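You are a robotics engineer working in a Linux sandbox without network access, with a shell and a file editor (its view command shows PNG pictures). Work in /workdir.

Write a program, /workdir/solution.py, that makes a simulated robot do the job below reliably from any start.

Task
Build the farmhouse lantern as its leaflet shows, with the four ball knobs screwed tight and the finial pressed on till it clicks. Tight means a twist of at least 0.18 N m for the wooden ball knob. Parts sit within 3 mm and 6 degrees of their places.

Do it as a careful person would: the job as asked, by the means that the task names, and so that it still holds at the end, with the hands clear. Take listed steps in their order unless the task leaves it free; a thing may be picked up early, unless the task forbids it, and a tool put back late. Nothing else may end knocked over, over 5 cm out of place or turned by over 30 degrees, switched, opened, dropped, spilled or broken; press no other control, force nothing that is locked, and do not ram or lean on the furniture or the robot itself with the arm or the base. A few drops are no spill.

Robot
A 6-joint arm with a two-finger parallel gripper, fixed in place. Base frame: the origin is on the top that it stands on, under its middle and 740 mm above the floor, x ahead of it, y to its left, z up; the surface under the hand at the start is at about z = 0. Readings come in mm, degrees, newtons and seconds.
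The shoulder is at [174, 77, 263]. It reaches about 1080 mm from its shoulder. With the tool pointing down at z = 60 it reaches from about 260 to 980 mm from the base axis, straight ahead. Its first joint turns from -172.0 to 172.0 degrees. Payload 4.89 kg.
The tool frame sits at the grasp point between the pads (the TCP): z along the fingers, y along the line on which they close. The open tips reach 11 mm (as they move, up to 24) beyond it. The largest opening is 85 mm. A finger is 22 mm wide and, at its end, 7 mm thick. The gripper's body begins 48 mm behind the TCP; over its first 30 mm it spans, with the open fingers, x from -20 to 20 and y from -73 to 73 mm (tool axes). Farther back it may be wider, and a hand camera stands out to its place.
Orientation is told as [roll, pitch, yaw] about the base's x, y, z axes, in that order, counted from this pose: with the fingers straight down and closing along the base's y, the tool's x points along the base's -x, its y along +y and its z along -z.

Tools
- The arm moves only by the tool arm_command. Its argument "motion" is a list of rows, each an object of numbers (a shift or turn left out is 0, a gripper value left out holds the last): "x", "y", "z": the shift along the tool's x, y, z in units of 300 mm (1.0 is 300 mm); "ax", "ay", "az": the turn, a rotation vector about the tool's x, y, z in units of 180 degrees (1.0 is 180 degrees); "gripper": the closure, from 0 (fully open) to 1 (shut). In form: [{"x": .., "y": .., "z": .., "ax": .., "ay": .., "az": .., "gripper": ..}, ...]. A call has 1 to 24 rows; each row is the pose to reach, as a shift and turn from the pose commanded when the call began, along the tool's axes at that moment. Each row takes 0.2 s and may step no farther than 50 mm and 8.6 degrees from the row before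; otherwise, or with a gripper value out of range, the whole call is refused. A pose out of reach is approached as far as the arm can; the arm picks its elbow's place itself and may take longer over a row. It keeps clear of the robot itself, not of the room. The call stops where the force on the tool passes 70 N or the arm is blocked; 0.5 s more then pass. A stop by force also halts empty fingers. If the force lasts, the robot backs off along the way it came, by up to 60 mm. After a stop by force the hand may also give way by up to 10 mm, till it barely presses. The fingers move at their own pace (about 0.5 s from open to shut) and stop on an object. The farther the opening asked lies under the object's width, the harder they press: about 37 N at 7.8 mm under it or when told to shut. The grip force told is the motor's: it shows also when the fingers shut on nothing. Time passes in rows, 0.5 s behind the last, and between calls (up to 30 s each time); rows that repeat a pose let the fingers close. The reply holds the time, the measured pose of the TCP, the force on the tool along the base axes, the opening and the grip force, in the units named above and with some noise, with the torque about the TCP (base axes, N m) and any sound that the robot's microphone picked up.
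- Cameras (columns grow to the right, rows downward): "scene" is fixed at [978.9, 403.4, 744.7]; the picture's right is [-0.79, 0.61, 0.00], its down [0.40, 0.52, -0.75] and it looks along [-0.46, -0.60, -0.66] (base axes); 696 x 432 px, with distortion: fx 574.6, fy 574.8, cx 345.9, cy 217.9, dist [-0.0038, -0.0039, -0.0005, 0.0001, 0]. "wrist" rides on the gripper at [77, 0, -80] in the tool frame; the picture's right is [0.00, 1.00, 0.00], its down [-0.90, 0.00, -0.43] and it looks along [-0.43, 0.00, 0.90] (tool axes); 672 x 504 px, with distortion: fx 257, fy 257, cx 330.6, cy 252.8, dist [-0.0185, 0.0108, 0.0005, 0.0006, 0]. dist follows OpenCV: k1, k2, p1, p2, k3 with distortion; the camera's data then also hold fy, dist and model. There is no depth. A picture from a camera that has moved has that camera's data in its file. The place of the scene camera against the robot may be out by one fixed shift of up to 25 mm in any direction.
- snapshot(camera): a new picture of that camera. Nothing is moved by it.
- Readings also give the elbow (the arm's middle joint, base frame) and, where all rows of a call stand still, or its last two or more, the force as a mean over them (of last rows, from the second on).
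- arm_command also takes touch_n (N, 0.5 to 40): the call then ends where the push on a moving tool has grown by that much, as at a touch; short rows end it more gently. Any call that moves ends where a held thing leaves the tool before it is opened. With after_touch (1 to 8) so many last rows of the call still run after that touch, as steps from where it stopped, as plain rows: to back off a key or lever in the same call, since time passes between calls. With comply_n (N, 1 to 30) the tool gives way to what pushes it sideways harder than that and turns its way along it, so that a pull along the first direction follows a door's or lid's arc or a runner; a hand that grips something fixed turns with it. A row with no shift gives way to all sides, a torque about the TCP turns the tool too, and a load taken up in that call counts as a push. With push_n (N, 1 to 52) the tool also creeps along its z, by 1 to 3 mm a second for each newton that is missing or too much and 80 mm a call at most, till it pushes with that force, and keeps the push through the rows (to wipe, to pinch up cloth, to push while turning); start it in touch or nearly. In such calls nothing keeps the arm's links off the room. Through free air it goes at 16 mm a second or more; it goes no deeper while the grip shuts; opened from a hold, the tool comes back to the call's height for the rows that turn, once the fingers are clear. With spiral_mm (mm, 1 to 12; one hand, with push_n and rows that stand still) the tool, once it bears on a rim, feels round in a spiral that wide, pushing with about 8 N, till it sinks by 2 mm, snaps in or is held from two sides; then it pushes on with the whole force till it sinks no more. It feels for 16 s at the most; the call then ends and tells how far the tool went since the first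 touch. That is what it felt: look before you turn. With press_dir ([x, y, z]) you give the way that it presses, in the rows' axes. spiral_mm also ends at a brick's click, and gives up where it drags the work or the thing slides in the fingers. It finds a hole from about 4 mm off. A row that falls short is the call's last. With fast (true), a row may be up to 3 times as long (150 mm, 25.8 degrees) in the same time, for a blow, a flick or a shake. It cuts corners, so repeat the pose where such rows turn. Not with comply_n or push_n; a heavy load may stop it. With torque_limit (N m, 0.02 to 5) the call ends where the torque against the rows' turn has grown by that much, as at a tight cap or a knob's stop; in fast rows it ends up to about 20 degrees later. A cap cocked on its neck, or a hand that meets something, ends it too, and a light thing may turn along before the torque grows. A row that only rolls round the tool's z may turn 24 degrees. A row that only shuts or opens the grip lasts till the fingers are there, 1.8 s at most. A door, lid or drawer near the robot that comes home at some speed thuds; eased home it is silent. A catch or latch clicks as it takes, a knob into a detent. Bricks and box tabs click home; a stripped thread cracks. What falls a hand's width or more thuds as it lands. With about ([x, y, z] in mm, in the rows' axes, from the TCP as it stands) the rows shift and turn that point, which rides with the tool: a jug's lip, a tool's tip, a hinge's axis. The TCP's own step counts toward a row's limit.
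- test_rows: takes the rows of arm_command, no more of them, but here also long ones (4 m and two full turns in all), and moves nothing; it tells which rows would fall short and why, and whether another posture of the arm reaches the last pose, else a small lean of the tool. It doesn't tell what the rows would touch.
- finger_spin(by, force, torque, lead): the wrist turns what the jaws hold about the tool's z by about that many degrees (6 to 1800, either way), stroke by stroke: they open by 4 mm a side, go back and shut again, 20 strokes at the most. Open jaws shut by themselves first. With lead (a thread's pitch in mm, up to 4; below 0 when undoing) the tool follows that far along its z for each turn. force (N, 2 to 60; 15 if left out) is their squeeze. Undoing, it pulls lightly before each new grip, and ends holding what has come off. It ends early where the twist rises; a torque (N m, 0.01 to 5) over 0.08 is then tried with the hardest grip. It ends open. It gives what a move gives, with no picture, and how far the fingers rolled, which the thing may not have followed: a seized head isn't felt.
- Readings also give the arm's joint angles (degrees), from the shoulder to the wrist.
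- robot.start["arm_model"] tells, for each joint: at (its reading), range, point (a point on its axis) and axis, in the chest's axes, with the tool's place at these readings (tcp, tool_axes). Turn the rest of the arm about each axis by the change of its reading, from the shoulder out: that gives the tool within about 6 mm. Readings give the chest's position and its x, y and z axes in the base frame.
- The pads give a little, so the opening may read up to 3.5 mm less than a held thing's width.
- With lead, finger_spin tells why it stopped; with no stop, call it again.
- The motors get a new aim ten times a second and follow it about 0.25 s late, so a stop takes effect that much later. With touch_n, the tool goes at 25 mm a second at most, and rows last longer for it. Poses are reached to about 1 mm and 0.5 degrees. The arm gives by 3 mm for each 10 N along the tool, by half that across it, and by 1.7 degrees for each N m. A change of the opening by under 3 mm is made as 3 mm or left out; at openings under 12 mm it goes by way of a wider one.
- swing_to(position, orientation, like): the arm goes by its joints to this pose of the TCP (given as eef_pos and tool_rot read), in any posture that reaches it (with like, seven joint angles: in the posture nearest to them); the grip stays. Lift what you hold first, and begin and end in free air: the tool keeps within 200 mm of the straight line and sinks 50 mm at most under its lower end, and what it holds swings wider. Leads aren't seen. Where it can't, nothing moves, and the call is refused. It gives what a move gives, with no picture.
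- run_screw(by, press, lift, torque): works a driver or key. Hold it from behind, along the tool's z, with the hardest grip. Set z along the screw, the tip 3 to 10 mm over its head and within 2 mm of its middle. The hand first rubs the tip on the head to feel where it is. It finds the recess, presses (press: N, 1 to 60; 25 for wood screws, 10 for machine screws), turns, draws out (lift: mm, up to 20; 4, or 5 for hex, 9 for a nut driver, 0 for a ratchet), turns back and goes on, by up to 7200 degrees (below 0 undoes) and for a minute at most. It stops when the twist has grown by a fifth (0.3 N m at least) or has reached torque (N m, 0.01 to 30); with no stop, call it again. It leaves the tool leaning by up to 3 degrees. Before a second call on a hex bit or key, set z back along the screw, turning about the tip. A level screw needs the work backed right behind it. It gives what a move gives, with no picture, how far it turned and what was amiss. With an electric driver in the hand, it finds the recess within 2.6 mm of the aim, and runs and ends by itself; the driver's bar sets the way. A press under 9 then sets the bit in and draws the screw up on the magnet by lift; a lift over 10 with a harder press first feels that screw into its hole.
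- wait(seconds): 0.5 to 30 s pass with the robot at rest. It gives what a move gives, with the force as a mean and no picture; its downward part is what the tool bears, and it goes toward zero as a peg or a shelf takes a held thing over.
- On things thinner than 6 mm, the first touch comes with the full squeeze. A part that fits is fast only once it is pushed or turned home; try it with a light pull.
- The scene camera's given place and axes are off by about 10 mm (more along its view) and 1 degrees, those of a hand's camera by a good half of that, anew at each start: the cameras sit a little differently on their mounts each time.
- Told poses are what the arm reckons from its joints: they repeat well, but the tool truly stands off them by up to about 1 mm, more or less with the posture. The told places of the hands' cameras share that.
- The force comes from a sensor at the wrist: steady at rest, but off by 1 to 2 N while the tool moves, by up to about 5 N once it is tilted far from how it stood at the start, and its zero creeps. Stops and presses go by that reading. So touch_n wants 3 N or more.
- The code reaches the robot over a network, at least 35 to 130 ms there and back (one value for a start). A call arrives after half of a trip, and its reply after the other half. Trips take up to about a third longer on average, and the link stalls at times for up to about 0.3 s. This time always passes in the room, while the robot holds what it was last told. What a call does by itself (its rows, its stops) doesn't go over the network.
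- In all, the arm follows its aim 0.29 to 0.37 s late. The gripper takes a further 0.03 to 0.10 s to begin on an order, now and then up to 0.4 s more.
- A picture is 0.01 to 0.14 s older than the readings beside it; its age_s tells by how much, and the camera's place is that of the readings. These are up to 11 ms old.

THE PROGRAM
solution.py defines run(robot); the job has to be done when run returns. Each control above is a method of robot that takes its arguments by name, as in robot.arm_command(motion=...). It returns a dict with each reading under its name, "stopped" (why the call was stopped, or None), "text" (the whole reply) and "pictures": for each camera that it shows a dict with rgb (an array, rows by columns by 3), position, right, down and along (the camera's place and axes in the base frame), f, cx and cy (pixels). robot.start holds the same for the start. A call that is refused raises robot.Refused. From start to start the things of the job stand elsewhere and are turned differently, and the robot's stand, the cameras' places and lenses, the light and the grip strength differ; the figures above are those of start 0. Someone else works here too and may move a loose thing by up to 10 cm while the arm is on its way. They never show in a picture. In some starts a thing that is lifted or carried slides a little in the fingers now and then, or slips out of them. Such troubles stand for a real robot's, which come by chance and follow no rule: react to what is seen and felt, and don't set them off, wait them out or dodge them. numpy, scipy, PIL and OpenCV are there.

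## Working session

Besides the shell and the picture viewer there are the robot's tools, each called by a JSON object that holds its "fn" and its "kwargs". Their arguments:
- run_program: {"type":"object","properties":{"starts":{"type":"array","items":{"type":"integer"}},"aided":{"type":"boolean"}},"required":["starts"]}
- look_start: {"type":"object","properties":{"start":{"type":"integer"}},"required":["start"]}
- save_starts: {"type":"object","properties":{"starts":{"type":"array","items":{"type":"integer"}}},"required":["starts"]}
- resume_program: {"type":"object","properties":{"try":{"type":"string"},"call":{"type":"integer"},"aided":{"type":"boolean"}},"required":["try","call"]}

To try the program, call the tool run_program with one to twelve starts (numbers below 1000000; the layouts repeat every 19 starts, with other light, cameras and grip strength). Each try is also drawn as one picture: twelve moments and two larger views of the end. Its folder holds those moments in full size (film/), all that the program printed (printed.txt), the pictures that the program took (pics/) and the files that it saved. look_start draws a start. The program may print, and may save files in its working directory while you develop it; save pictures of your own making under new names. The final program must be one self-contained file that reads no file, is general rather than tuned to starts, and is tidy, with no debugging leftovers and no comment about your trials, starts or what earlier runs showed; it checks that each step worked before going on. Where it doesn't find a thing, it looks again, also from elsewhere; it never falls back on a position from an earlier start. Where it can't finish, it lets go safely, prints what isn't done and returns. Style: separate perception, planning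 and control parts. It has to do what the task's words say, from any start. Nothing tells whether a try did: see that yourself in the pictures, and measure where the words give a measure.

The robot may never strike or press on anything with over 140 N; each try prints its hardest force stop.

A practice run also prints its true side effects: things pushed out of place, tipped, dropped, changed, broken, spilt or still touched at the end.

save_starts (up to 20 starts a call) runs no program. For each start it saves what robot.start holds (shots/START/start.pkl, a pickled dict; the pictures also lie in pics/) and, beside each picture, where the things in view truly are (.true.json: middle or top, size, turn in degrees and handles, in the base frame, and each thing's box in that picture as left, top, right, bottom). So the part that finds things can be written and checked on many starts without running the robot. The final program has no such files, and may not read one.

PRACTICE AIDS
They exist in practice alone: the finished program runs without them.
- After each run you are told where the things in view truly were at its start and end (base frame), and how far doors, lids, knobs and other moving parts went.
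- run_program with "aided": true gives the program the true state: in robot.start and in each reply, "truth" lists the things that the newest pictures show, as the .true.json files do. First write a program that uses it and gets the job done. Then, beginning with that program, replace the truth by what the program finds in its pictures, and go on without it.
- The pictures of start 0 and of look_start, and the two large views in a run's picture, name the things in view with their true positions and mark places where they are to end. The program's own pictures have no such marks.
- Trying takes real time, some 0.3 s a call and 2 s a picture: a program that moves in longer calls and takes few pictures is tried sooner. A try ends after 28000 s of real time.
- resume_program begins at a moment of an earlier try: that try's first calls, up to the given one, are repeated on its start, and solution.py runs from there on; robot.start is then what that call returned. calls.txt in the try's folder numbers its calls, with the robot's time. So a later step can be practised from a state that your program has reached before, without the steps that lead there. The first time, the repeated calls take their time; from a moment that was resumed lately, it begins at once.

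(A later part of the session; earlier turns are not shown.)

{"fn": "run_program", "kwargs": {"starts": [1,5,6,12]}}

```text
start 1: the program ran to its end; ended at 1572 s after 646 calls; force stops 0; side effects: none; picture: runs/018_start1/film.png
truly, at the start (base frame, mm): slate lantern base middle [429.0, -255.0, 98.0], turned -180.0 degrees; candle cup middle [557.0, -430.0, 20.0], turned -153.0 degrees; flameless candle middle [388.0, -440.0, 51.0], turned 45.0 degrees; lantern rail middle [244.0, -170.0, 16.0], turned -178.0 degrees; lantern rail middle [762.0, -121.0, 15.0], turned 81.0 degrees; lantern rail middle [268.0, -212.0, 16.0], turned -3.0 degrees; lantern rail middle [611.0, -166.0, 16.0], turned 160.0 degrees; white spindle middle [277.0, -455.0, 49.0], turned -44.0 degrees; white spindle middle [691.0, -413.0, 49.0], turned -123.0 degrees; white spindle middle [185.0, -452.0, 49.0], turned 64.0 degrees; white spindle middle [468.0, -360.0, 49.0], turned 29.0 degrees; lantern rail middle [244.0, -284.0, 16.0], turned -180.0 degrees; lantern rail middle [614.0, -283.0, 16.0], turned 176.0 degrees; lantern rail middle [244.0, -341.0, 16.0], turned 179.0 degrees; lantern rail middle [614.0, -340.0, 16.0], turned 175.0 degrees; lantern roof middle [63.0, -365.0, 37.0], turned 53.0 degrees
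truly, at the end (base frame, mm): slate lantern base middle [429.0, -255.0, 98.0], turned -180.0 degrees; candle cup middle [429.0, -255.0, 42.0], turned -152.0 degrees; flameless candle middle [429.0, -256.0, 85.0], turned 45.0 degrees; lantern rail middle [429.0, -305.0, 160.0], turned -180.0 degrees; lantern rail middle [479.0, -255.0, 146.0], turned 90.0 degrees; lantern rail middle [428.0, -205.0, 160.0], turned 0.0 degrees; lantern rail middle [378.0, -255.0, 146.0], turned 90.0 degrees; white spindle middle [379.0, -206.0, 99.0], turned -122.0 degrees; white spindle middle [478.0, -305.0, 99.0], turned 65.0 degrees; white spindle middle [479.0, -205.0, 99.0], turned 29.0 degrees; lantern rail middle [429.0, -205.0, 38.0], turned 180.0 degrees; lantern rail middle [429.0, -305.0, 38.0], turned -180.0 degrees; lantern rail middle [379.0, -255.0, 52.0], turned 90.0 degrees; lantern rail middle [479.0, -255.0, 52.0], turned 90.0 degrees; lantern roof middle [428.0, -255.0, 195.0], turned 90.0 degrees; wooden ball knob middle [378.0, -205.0, 190.0], turned -42.0 degrees
The lantern is built.

start 5: the program ran to its end; ended at 1495 s after 609 calls; force stops 0; side effects: none; picture: runs/018_start5/film.png
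truly, at the start (base frame, mm): slate lantern base middle [429.0, -255.0, 98.0], turned -180.0 degrees; candle cup middle [685.0, -431.0, 20.0], turned -88.0 degrees; flameless candle middle [406.0, -425.0, 51.0], turned 149.0 degrees; lantern rail middle [261.0, -116.0, 13.0], turned 18.0 degrees; lantern rail middle [592.0, -51.0, 7.0], turned -85.0 degrees; lantern rail middle [244.0, -227.0, 16.0], turned -179.0 degrees; lantern rail middle [711.0, -48.0, 7.0], turned 36.0 degrees; white spindle middle [290.0, -401.0, 49.0], turned 5.0 degrees; white spindle middle [527.0, -401.0, 49.0], turned 164.0 degrees; white spindle middle [225.0, -330.0, 49.0], turned -55.0 degrees; white spindle middle [588.0, -459.0, 49.0], turned 86.0 degrees; lantern rail middle [244.0, -284.0, 16.0], turned -180.0 degrees; lantern rail middle [614.0, -283.0, 16.0], turned 176.0 degrees; lantern rail middle [169.0, -388.0, 16.0], turned -87.0 degrees; lantern rail middle [614.0, -340.0, 16.0], turned 175.0 degrees; lantern roof middle [-13.0, -360.0, 36.0], turned 113.0 degrees
truly, at the end (base frame, mm): slate lantern base middle [428.0, -254.0, 98.0], turned -180.0 degrees; candle cup middle [428.0, -255.0, 42.0], turned -88.0 degrees; flameless candle middle [428.0, -255.0, 85.0], turned 105.0 degrees; lantern rail middle [429.0, -304.0, 160.0], turned 0.0 degrees; lantern rail middle [378.0, -255.0, 52.0], turned -89.0 degrees; lantern rail middle [428.0, -205.0, 160.0], turned -180.0 degrees; lantern rail middle [479.0, -254.0, 146.0], turned 90.0 degrees; white spindle middle [479.0, -203.0, 99.0], turned 5.0 degrees; white spindle middle [379.0, -204.0, 99.0], turned -54.0 degrees; white spindle middle [479.0, -305.0, 99.0], turned 86.0 degrees; lantern rail middle [378.0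, -255.0, 146.0], turned 90.0 degrees; lantern rail middle [428.0, -204.0, 38.0], turned 180.0 degrees; lantern rail middle [478.0, -255.0, 52.0], turned -90.0 degrees; lantern rail middle [428.0, -304.0, 38.0], turned 180.0 degrees; lantern roof middle [429.0, -254.0, 195.0], turned 90.0 degrees; wooden ball knob middle [478.0, -204.0, 190.0], turned 153.0 degrees
The lantern is built.

start 6: the program ran to its end; ended at 1047 s after 654 calls; force stops 0; side effects: none; picture: runs/018_start6/film.png
truly, at the start (base frame, mm): slate lantern base middle [494.0, -127.0, 96.0], turned -9.0 degrees; candle cup middle [524.0, -409.0, 20.0], turned -180.0 degrees; flameless candle middle [439.0, -452.0, 51.0], turned 83.0 degrees; lantern rail middle [356.0, -133.0, 16.0], turned -84.0 degrees; lantern rail middle [664.0, -169.0, 16.0], turned 178.0 degrees; lantern rail middle [294.0, -227.0, 16.0], turned -179.0 degrees; lantern rail middle [684.0, -70.0, 7.0], turned -4.0 degrees; white spindle middle [438.0, -372.0, 49.0], turned 178.0 degrees; white spindle middle [740.0, -436.0, 49.0], turned 57.0 degrees; white spindle middle [261.0, -464.0, 49.0], turned -71.0 degrees; white spindle middle [607.0, -407.0, 49.0], turned 89.0 degrees; lantern rail middle [294.0, -284.0, 16.0], turned -180.0 degrees; lantern rail middle [622.0, -262.0, 16.0], turned -168.0 degrees; lantern rail middle [308.0, -372.0, 16.0], turned -88.0 degrees; lantern rail middle [664.0, -340.0, 16.0], turned 175.0 degrees; lantern roof middle [109.0, -385.0, 37.0], turned 87.0 degrees
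truly, at the end (base frame, mm): slate lantern base middle [494.0, -118.0, 95.0], turned -9.0 degrees; candle cup middle [494.0, -123.0, 40.0], turned -159.0 degrees; flameless candle middle [494.0, -118.0, 82.0], turned 102.0 degrees; lantern rail middle [444.0, -116.0, 35.0], turned -99.0 degrees; lantern rail middle [486.0, -171.0, 54.0], turned 171.0 degrees; lantern rail middle [486.0, -164.0, 147.0], turned 171.0 degrees; lantern rail middle [501.0, -73.0, 45.0], turned -9.0 degrees; white spindle middle [452.0, -62.0, 91.0], turned -176.0 degrees; white spindle middle [535.0, -175.0, 101.0], turned 62.0 degrees; white spindle middle [551.0, -77.0, 93.0], turned -65.0 degrees; white spindle middle [437.0, -159.0, 100.0], turned 95.0 degrees; lantern rail middle [543.0, -121.0, 158.0], turned -99.0 degrees; lantern rail middle [543.0, -131.0, 36.0], turned -99.0 degrees; lantern rail middle [445.0, -106.0, 156.0], turned -99.0 degrees; lantern rail middle [502.0, -65.0, 139.0], turned 171.0 degrees; lantern roof middle [494.0, -110.0, 192.0], turned 81.0 degrees
Stopped because the lantern is no longer where it was. Not done: knob, knob, knob, knob, finial.

start 12: the program ran to its end; ended at 1652 s after 655 calls; force stops 0; side effects: none; picture: runs/018_start12/film.png
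truly, at the start (base frame, mm): slate lantern base middle [423.0, -101.0, 95.0], turned 121.0 degrees; candle cup middle [474.0, -410.0, 20.0], turned -180.0 degrees; flameless candle middle [353.0, -431.0, 51.0], turned 106.0 degrees; lantern rail middle [244.0, -170.0, 16.0], turned -178.0 degrees; lantern rail middle [614.0, -170.0, 16.0], turned 178.0 degrees; lantern rail middle [244.0, -227.0, 16.0], turned -179.0 degrees; lantern rail middle [763.0, -199.0, 16.0], turned 170.0 degrees; white spindle middle [266.0, -392.0, 49.0], turned -143.0 degrees; white spindle middle [373.0, -364.0, 49.0], turned 96.0 degrees; white spindle middle [241.0, -466.0, 49.0], turned 179.0 degrees; white spindle middle [672.0, -437.0, 49.0], turned 109.0 degrees; lantern rail middle [244.0, -284.0, 16.0], turned -180.0 degrees; lantern rail middle [614.0, -284.0, 16.0], turned 176.0 degrees; lantern rail middle [244.0, -341.0, 16.0], turned 179.0 degrees; lantern rail middle [614.0, -341.0, 16.0], turned 175.0 degrees; lantern roof middle [47.0, -345.0, 37.0], turned -140.0 degrees
truly, at the end (base frame, mm): slate lantern base middle [423.0, -97.0, 95.0], turned 120.0 degrees; candle cup middle [423.0, -101.0, 39.0], turned -176.0 degrees; flameless candle middle [423.0, -97.0, 82.0], turned 76.0 degrees; lantern rail middle [447.0, -136.0, 160.0], turned -150.0 degrees; lantern rail middle [399.0, -57.0, 32.0], turned -150.0 degrees; lantern rail middle [397.0, -49.0, 153.0], turned -151.0 degrees; lantern rail middle [466.0, -69.0, 141.0], turned 120.0 degrees; white spindle middle [442.0, -29.0, 91.0], turned -142.0 degrees; white spindle middle [490.0, -116.0, 98.0], turned 179.0 degrees; white spindle middle [404.0, -165.0, 100.0], turned 108.0 degrees; lantern rail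 middle [448.0, -144.0, 38.0], turned -151.0 degrees; lantern rail middle [380.0, -124.0, 50.0], turned 120.0 degrees; lantern rail middle [467.0, -75.0, 48.0], turned 120.0 degrees; lantern roof middle [422.0, -90.0, 191.0], turned -151.0 degrees; wooden ball knob middle [403.0, -159.0, 191.0], turned -20.0 degrees; wooden ball knob middle [490.0, -109.0, 189.0], turned -130.0 degrees
The lantern is built.
```

View /workdir/runs/018_start1/film.png

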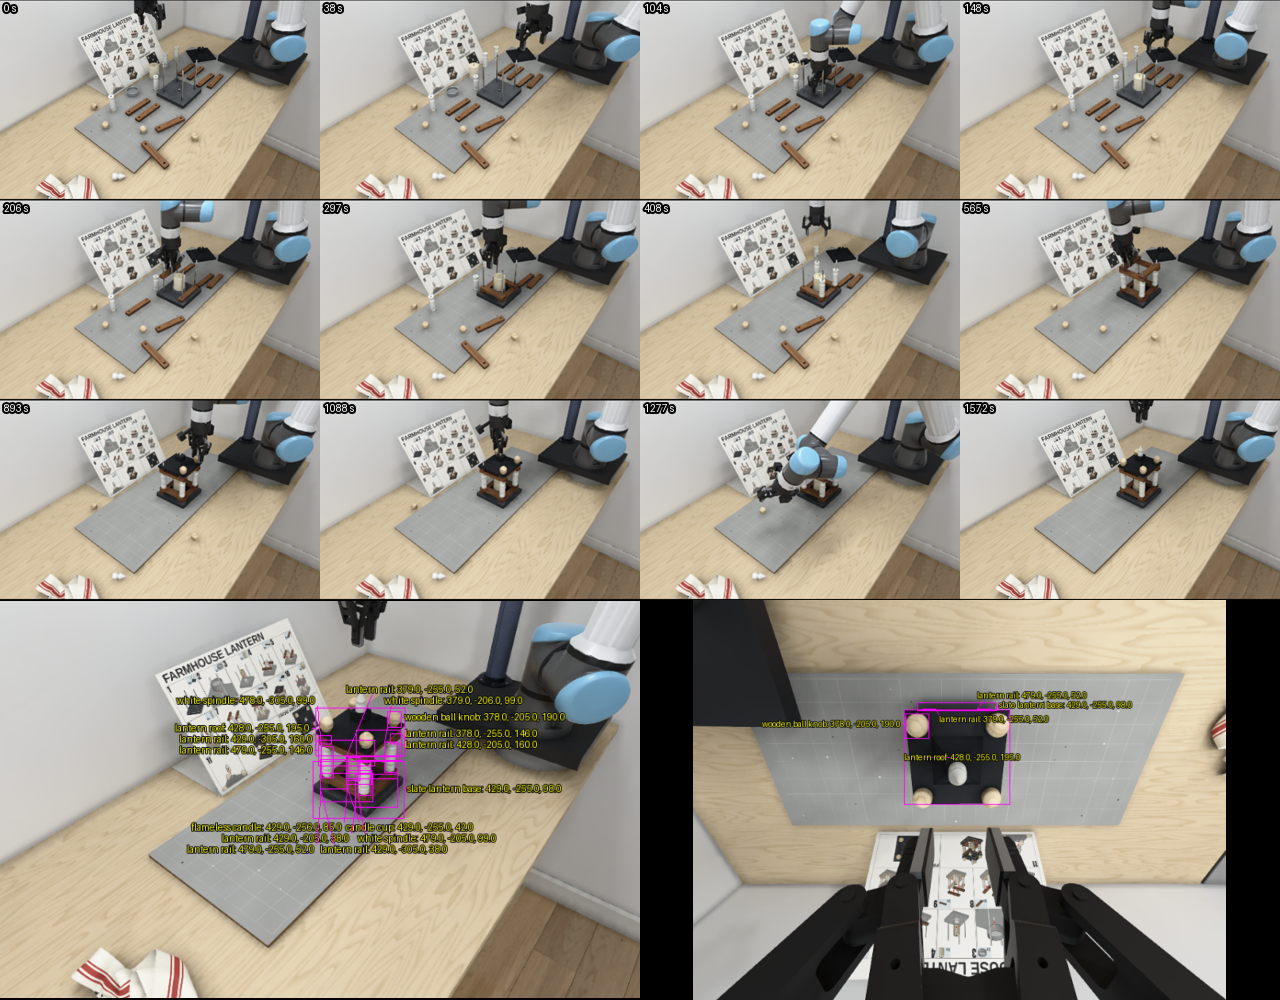

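```bash
cd /workdir; cat dev/lg.sh dev/show.sh; for s in 1 5 6 12; do echo == $s; grep -n "TROUBLE\|END\|Traceback" runs/018_start$s/log.txt | cut -c1-200; done; ls runs/018_start1 | grep -v "^sk\|^ck"
```

```text
#!/bin/bash
grep -v "rows .* None *$" /workdir/runs/$1/log.txt | grep -v "rows .*touch_n.*TOUCHX" | sed 's/  */ /g; s/the force on the tool changed by as much as was asked/TOUCH/g; s/; the commanded pose now lies on the row.s line, as far along as the tool got//' | cut -c1-${2:-230}
show () 
{ 
    awk -v a=$2 -v b=$3 -F'[][]' '$2>=a && $2<=b' runs/$1/log.txt | sed 's/  */ /g; s/the force on the tool changed by as much as was asked/TOUCH/g; s/; the commanded pose now lies on the row.s line, as far along as the tool got//' | cut -c1-${4:-200}
}
show "$@"
== 1
509:[557] TROUBLE the arm was stopped: out of reach
595:[646] END real 1663.23 cpu 84.78
== 5
564:[609] END real 1600.46 cpu 84.25
== 6
358:[385] TROUBLE the roof slipped out of the fingers
418:[462] TROUBLE the knob is not on its seat
436:[483] TROUBLE the lantern is no longer where it was
460:[510] TROUBLE the lantern is no longer where it was
484:[537] TROUBLE the lantern is no longer where it was
508:[564] TROUBLE the lantern is no longer where it was
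532:[591] TROUBLE the lantern is no longer where it was
556:[618] TROUBLE the lantern is no longer where it was
580:[645] TROUBLE the lantern is no longer where it was
590:[654] END real 1210.25 cpu 84.12
== 12
371:[402] TROUBLE the roof slipped out of the fingers
591:[655] END real 1891.21 cpu 79.18
calls.pkl
calls.txt
film
film.png
log.txt
pics
printed.txt
solution.py
```

```bash
cd /workdir; dev/show.sh 018_start6 372 392 190; echo; dev/show.sh 018_start12 390 404 190; echo; dev/show.sh 018_start1 552 558 190
```

```text
[374] rows 8 85.3 {} [ 174.7 -449.5 160.7] err [ 0.03 -0.13 -0.04 -0.13 0.18 -0.08] F [-0.4, 0.4, -0.6] op 84.7 None 
[375] examine roof [ 109.6 -384.3 37. ] tilt 0.1 hd 87.4 sc 0.78 -> roof [ 109.2 -384.6 37.1] tilt 0.1 hd 87.4 sc 0.81 2
[375] plan roof [ 109.2 -384.6 37.1] tilt 0.1 hd 87.4 sc 0.81 merit 14 lean 0 None
[377] rows 7 50 {} [ 109.1 -385.1 131.5] err [-0.02 -0.3 -0.45 0.1 -0.06 -0.29] F [0.3, 0.4, 0.2] op 50.2 None 
[378] pregrasp roof [ 109.2 -384.6 37.1] tilt 0.1 hd 87.4 sc 0.81 -> roof [ 109.2 -384.8 37.2] tilt 0.2 hd 87.4 sc 0.78
[379] rows 3 None {} [ 109.3 -384.8 96.8] err [ 0.12 0.21 -0.19 0.07 -0.13 0.21] F [-0.2, 0.2, 0.6] op 50.2 None 
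[380] rows 5 None {'touch_n': 5} [ 109.4 -385. 61.6] err [ 0.22 -0.12 -0.39 0.07 -0.13 0.21] F [-0.2, 0.9, 0.7] op 50.2 None 
[381] rows 2 0 {} [ 109.4 -385. 61.7] err [ 0.17 -0.09 -0.19 0.04 -0.06 0.1 ] F [-0.1, 0.3, 0.6] op 31.9 None 
[382] gripped 0.75 31.9 [-0.51 0.26 0.28]
[383] rows 4 None {} [ 109.3 -384.8 86.9] err [ 0.07 0.11 0.01 0.04 -0.06 0.1 ] F [0.0, 0.0, -0.7] op 31.9 None 
[385] rows 20 None {} [ 332.9 -328. 194.8] err [-155.21 -168.49 -66.05 1.26 0.44 2.93] F [0.2, 0.7, 0.0] op 0.0 stopped in row 10: the held thing left the tool; the commanded pose is now the
[385] TROUBLE the roof slipped out of the fingers
[386] rows 2 10.0 {} [ 333.1 -327.9 194.8] err [ 0.2 0.1 0. 0.09 -0.11 0. ] F [-0.1, 0.5, 0.1] op 10.6 None 
[387] rows 6 None {} [ 333.3 -326.8 264.6] err [ 0.17 0.31 -0.19 0.09 -0.11 0. ] F [0.3, 0.1, 0.4] op 10.6 None 
[389] rows 4 85.3 {} [ 332.4 -328.3 209.8] err [-0.5 -0.3 -0.2 -0.12 -0.19 -0.1 ] F [-0.2, 0.2, 0.5] op 84.7 None 
[392] rows 7 85.3 {} [ 332.6 -451.4 170. ] err [-0.3 0.03 0.11 -0.07 0.17 -0.22] F [-0.1, 0.4, -0.5] op 84.7 None 

[391] rows 8 85.3 {} [ 302.3 -439.3 160.8] err [ 0.3 0.29 0.05 0.15 -0.18 -0.09] F [-0.3, -0.7, 1.0] op 84.7 None 
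[392] examine roof [ 302. -347.5 37. ] tilt 0.0 hd 30.0 sc 1.00 -> roof [ 301.4 -348.3 36.9] tilt 0.2 hd 29.8 sc 0.72 2
[392] plan roof [ 301.4 -348.3 36.9] tilt 0.2 hd 29.8 sc 0.72 merit 14 lean 0 None
[394] rows 8 50 {} [ 301.7 -348.3 131.6] err [-0.1 -0.08 -0.09 0.02 -0.02 -0.04] F [0.1, 0.1, 0.2] op 49.9 None 
[395] pregrasp roof [ 301.4 -348.3 36.9] tilt 0.2 hd 29.8 sc 0.72 -> roof [ 301.6 -347.9 37.5] tilt 0.1 hd 29.8 sc 0.76
[396] rows 3 None {} [ 301.3 -347.7 97.4] err [-0.39 0.12 0.08 0.03 0.1 0.03] F [0.0, 0.0, 0.2] op 49.9 None 
[397] rows 5 None {'touch_n': 5} [ 301.5 -347.8 62. ] err [-0.11 0.04 -0.32 0.03 0.1 0.03] F [-0.5, 0.2, 0.4] op 49.9 None 
[398] rows 2 0 {} [ 301.4 -347.8 62.1] err [-0.18 0.03 -0.14 -0.04 0.14 0.01] F [-0.6, 0.1, 0.5] op 31.9 None 
[399] gripped 0.75 31.9 [-0.2 0.21 0.27]
[400] rows 4 None {} [ 301.7 -347.9 87.4] err [ 0.12 -0.07 0.16 -0.04 0.14 0.01] F [-0.1, 0.0, -1.4] op 31.9 None 
[402] rows 15 None {} [ 387.1 -254.9 264.9] err [ -54.93 -131.73 4.01 2.08 0.71 -0.7 ] F [-0.7, 0.5, -0.2] op 0.0 stopped in row 9: the held thing left the tool; the commanded pose is now th
[402] TROUBLE the roof slipped out of the fingers
[404] rows 4 85.3 {} [ 387.1 -254.6 209.7] err [ 0. 0.3 -0.3 0.05 -0.09 0.04] F [-0.2, 0.0, 0.6] op 85.3 None 

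[552] rows 4 None {} [ 677.3 -369.5 67.6] err [ 0.02 0.18 -0.05 -0.01 0.01 0. ] F [0.5, 0.0, -1.2] op 27.5 None 
[554] rows 14 None {} [ 478.7 -303.8 253.3] err [-0.16 -0.6 0.01 0.29 -0.02 -0.16] F [0.1, -0.3, -0.4] op 27.5 None 
[555] rows 3 None {} [ 478.8 -303.8 253.3] err [-0.06 -0.6 0.01 0.29 -0.02 -0.16] F [0.3, -0.4, -0.4] op 27.5 None 
[556] pin 0.73 [ 0.38 -0.46 0. ]
[556] sight held 0.69 [ 1.08 0.43 32.63] [ 1.16 0.43 -1.76] [ 0.06 0.69 -0. ] base 0.59 [-1.16 -1.16 -0.01] [-0. 0.03 0.36]
[557] rows 9 None {} [ 478.3 -303.2 245.3] err [ 0.54 0.08 20.8 -0.48 -0.31 -26.12] F [-0.1, 0.5, -0.4] op 27.5 out of reach ['out of reach, approached as far as the arm can: row 3 (row 3: j
[557] TROUBLE the arm was stopped: out of reach
[558] rows 6 None {} [ 478.7 -303.6 315.1] err [ 0.32 -0.54 -0.2 0.08 0.06 -0.1 ] F [0.1, 0.1, -1.3] op 27.5 None 
```

```bash
cd /workdir && dev/lg.sh 018_start6 210 | awk -F'[][]' '$2>=392 && $2<=484'; echo; dev/lg.sh 018_start12 210 | awk -F'[][]' '$2>=372 && $2<=450'; grep -A1 "^\[557\] rows" runs/018_start1/log.txt | cut -c100-500
```

```text
[399] look about [ 332.9 -328. 0. ] ['roof [ 300.3 -347.5 37. ] tilt 0.1 hd 84.2 sc 0.79']
[405] examine roof [ 300.3 -347.5 37. ] tilt 0.1 hd 84.2 sc 0.79 -> roof [ 300.3 -347.6 36.9] tilt 0.1 hd 84.2 sc 0.74 2
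[405] plan roof [ 300.3 -347.6 36.9] tilt 0.1 hd 84.2 sc 0.74 merit 14 lean 0 None
[408] pregrasp roof [ 300.3 -347.6 36.9] tilt 0.1 hd 84.2 sc 0.74 -> roof [ 300.6 -347.5 37.1] tilt 0.2 hd 84.2 sc 0.80
[412] gripped 0.75 31.9 [-0.41 0.48 -0.09]
[417] sight held 0.69 [-0.47 0.46 53.09] [-0.32 0.46 -0.1 ] [-0.27 -0.27 0.07] base 0.64 [-0.25 0.08 -0.12] [-0.04 0. -0.07]
[419] rows 7 None {'touch_n': 5} [ 494.2 -122. 217.9] err [ 0.43 -0.46 2.33 -0.04 -0.07 -0.05] F [-0.5, 0.8, 1.5] op 31.9 stopped in row 7: TOUCH 
[419] left 0.3 rise 20.0 short 0 [-0.52 -0.58 0.3 ]
[422] placed 0.75 [-0.25 -0.54 -0.16] 0.1
[422] ===== 15 knob [ 50. 50. 166.] clock 581.3
[431] examine knob [ 801.6 -148. 24.4] tilt 0.0 hd -0.0 sc 0.68 -> knob [ 802.3 -148.8 23.7] tilt 0.0 hd 0.0 sc 0.69 3
[431] plan knob [ 802.3 -148.8 23.7] tilt 0.0 hd 0.0 sc 0.69 merit 14 lean 0 None
[434] pregrasp knob [ 802.3 -148.8 23.7] tilt 0.0 hd 0.0 sc 0.69 -> knob [ 802.1 -148.8 23.5] tilt 0.0 hd -0.0 sc 0.78
[438] gripped 0.69 27.7 [-0.44 0.34 -0.65]
[443] pin 0.79 [-0.18 0.86 -0. ]
[443] sight held 0.71 [-0.03 0.32 32.98] [ 0.05 0.32 -1.19] [ 0.04 0.03 -0. ] base 0.74 [ 0.29 0.15 -0.2 ] [0. 0.08 0.2 ]
[445] rows 5 None {'touch_n': 5} [452.2 -64.1 208.9] err [0.23 1.31 8.12 0.07 0.08 0.08] F [0.4, 0.7, 1.6] op 27.7 stopped in row 5: TOUCH 
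[445] left 6.17 rise 12.0 short 0 [ 1. -0.03 6.17]
[446] spin 1440 0.27 [453.4 -63.3 205.8] -178.2 F [0.4, 0.8, 0.8] M [-0.07, 0.04, -0.03] op 41.4 None ['fingers rolled: 1010.0', 'strokes: 7']
[448] spin 1440 0.27 [453. -62.7 203.5] -178.28 F [0.3, 0.5, 0.7] M [-0.01, 0.0, -0.03] op 42.2 None ['fingers rolled: 900.0', 'strokes: 6']
[450] spin 1440 0.27 [454.6 -62.3 202.2] -72.12 F [-0.4, 0.0, 1.3] M [0.01, -0.07, -0.02] op 41.4 the twist at the wrist rose to the torque asked for ['fingers rolled: 464.0', 'strokes: 5']
[453] placed 0.12 [-0.14 1.36 -2.99] 1.42
[462] placed 0.22 [2.34 0.25 6.85] 2.52
[462] TROUBLE the knob is not on its seat
[462] look about [ 494.15 -127.02 0. ] []
[471] examine knob [ 831.9 -310.8 23.6] tilt 0.0 hd 0.0 sc 0.71 -> knob [ 832.3 -311.4 24.4] tilt 0.0 hd -0.0 sc 0.71 3
[471] plan knob [ 832.3 -311.4 24.4] tilt 0.0 hd -0.0 sc 0.71 merit 14 lean 0 None
[474] pregrasp knob [ 832.3 -311.4 24.4] tilt 0.0 hd -0.0 sc 0.71 -> knob [ 832.5 -311.3 24.2] tilt 0.1 hd 0.0 sc 0.71
[478] gripped 0.68 27.7 [-0.7 0.35 -0.16]
[483] pin 0.10 [0.14 0.2 0. ]
[483] sight held 0.72 [-0.02 0.37 33.13] [ 0.1 0.37 -0.97] [-0.01 0.32 0. ] base 0.23 [-0.53 2.98 -0.4 ] [-0.05 0.01 0.71]
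[483] TROUBLE the lantern is no longer where it was
[484] lantern []

[373] examine roof [ 46.1 -345.4 37.1] tilt 0.1 hd 39.4 sc 0.77 -> roof [ 46.2 -345.1 37.4] tilt 0.4 hd 39.4 sc 0.79 2
[373] plan roof [ 46.2 -345.1 37.4] tilt 0.4 hd 39.4 sc 0.79 merit 6 lean 24 roof [ 302. -347.5 37. ] tilt 0.0 hd 30.0 sc 0.00
[376] pregrasp roof [ 46.2 -345.1 37.4] tilt 0.4 hd 39.4 sc 0.79 -> roof [ 46.2 -345.4 37.4] tilt 0.1 hd 39.4 sc 0.77
[380] gripped 0.77 31.9 [-0.11 0.22 0.12]
[384] rows 7 None {'touch_n': 4} [ 305. -354. 65.2] err [-0.41 -0.6 4.77 0.05 -0.08 -0.24] F [-0.7, -1.0, 0.2] op 31.9 stopped in row 7: TOUCH 
[384] down [-0.41 -0.6 0.77]
[392] examine roof [ 302. -347.5 37. ] tilt 0.0 hd 30.0 sc 1.00 -> roof [ 301.4 -348.3 36.9] tilt 0.2 hd 29.8 sc 0.72 2
[392] plan roof [ 301.4 -348.3 36.9] tilt 0.2 hd 29.8 sc 0.72 merit 14 lean 0 None
[395] pregrasp roof [ 301.4 -348.3 36.9] tilt 0.2 hd 29.8 sc 0.72 -> roof [ 301.6 -347.9 37.5] tilt 0.1 hd 29.8 sc 0.76
[399] gripped 0.75 31.9 [-0.2 0.21 0.27]
[402] rows 15 None {} [ 387.1 -254.9 264.9] err [ -54.93 -131.73 4.01 2.08 0.71 -0.7 ] F [-0.7, 0.5, -0.2] op 0.0 stopped in row 9: the held thing left the tool; the commanded pose is now the measured one ['hea
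[402] TROUBLE the roof slipped out of the fingers
[414] look about [ 387.1 -254.9 0. ] ['roof [ 347.9 -306.6 37. ] tilt 0.1 hd 30.2 sc 0.77']
[420] examine roof [ 347.9 -306.6 37. ] tilt 0.1 hd 30.2 sc 0.77 -> roof [ 347.7 -306.6 37.1] tilt 0.1 hd 30.3 sc 0.73 2
[420] plan roof [ 347.7 -306.6 37.1] tilt 0.1 hd 30.3 sc 0.73 merit 14 lean 0 None
[423] pregrasp roof [ 347.7 -306.6 37.1] tilt 0.1 hd 30.3 sc 0.73 -> roof [ 348.2 -306.2 37.4] tilt 0.2 hd 30.2 sc 0.76
[427] gripped 0.73 31.9 [-0.2 0.14 0.18]
[432] sight held 0.71 [-0.58 0.15 53.26] [-0.19 0.15 0.16] [-0.02 -0.27 -0.13] base 0.70 [-0.11 -0.39 -0.15] [-0.02 -0.02 -0.15]
[434] rows 7 None {'touch_n': 5} [422.2 -92.6 217.3] err [ 0.28 -0.17 2.62 0.16 0.16 0.06] F [-0.1, 0.7, 0.8] op 31.9 stopped in row 7: TOUCH 
[434] left 0.59 rise 20.0 short 0 [ 0.04 -0.27 0.59]
[437] placed 0.75 [ 0.13 -0.34 0.31] 0.28
[437] ===== 15 knob [ 50. 50. 166.] clock 621.4
[446] examine knob [ 809. -411.2 24.1] tilt 0.0 hd -0.0 sc 0.71 -> knob [ 809.2 -411.3 24.2] tilt 0.0 hd -0.0 sc 0.69 3
[446] plan knob [ 809.2 -411.3 24.2] tilt 0.0 hd -0.0 sc 0.69 merit 14 lean 0 None
[449] pregrasp knob [ 809.2 -411.3 24.2] tilt 0.0 hd -0.0 sc 0.69 -> knob [ 809.2 -411.9 24. ] tilt 0.1 hd 0.0 sc 0.69
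, 0.5, -0.4] op 27.5 out of reach ['out of reach, approached as far as the arm can: row 3 (row 3: joint 6 at its end (1 is at the shoulder); short by 2.0 mm and 4.0 degrees)']
```

```bash
cd /workdir && ls runs/018_start6/sk4[4-9]*; python - <<'E'
import cv2,numpy as np
d='runs/018_start6/'
a=[cv2.imread(d+f) for f in ('sk443.jpg','sk453.jpg','sk462.jpg','sk483.jpg')]
a=[cv2.resize(i,(int(i.shape[1]*500/i.shape[0]),500),interpolation=cv2.INTER_AREA) for i in a]
r1=np.hstack([a[0],a[1],a[3]]);r2=a[2]
w=max(r1.shape[1],r2.shape[1])
cv2.imwrite('v/a.png',np.vstack([np.pad(r,((0,0),(0,w-r.shape[1]),(0,0))) for r in (r1,r2)]))
E
```

```text
runs/018_start6/sk443.jpg
runs/018_start6/sk453.jpg
runs/018_start6/sk462.jpg
runs/018_start6/sk471.jpg
runs/018_start6/sk474.jpg
runs/018_start6/sk483.jpg
runs/018_start6/sk498.jpg
```

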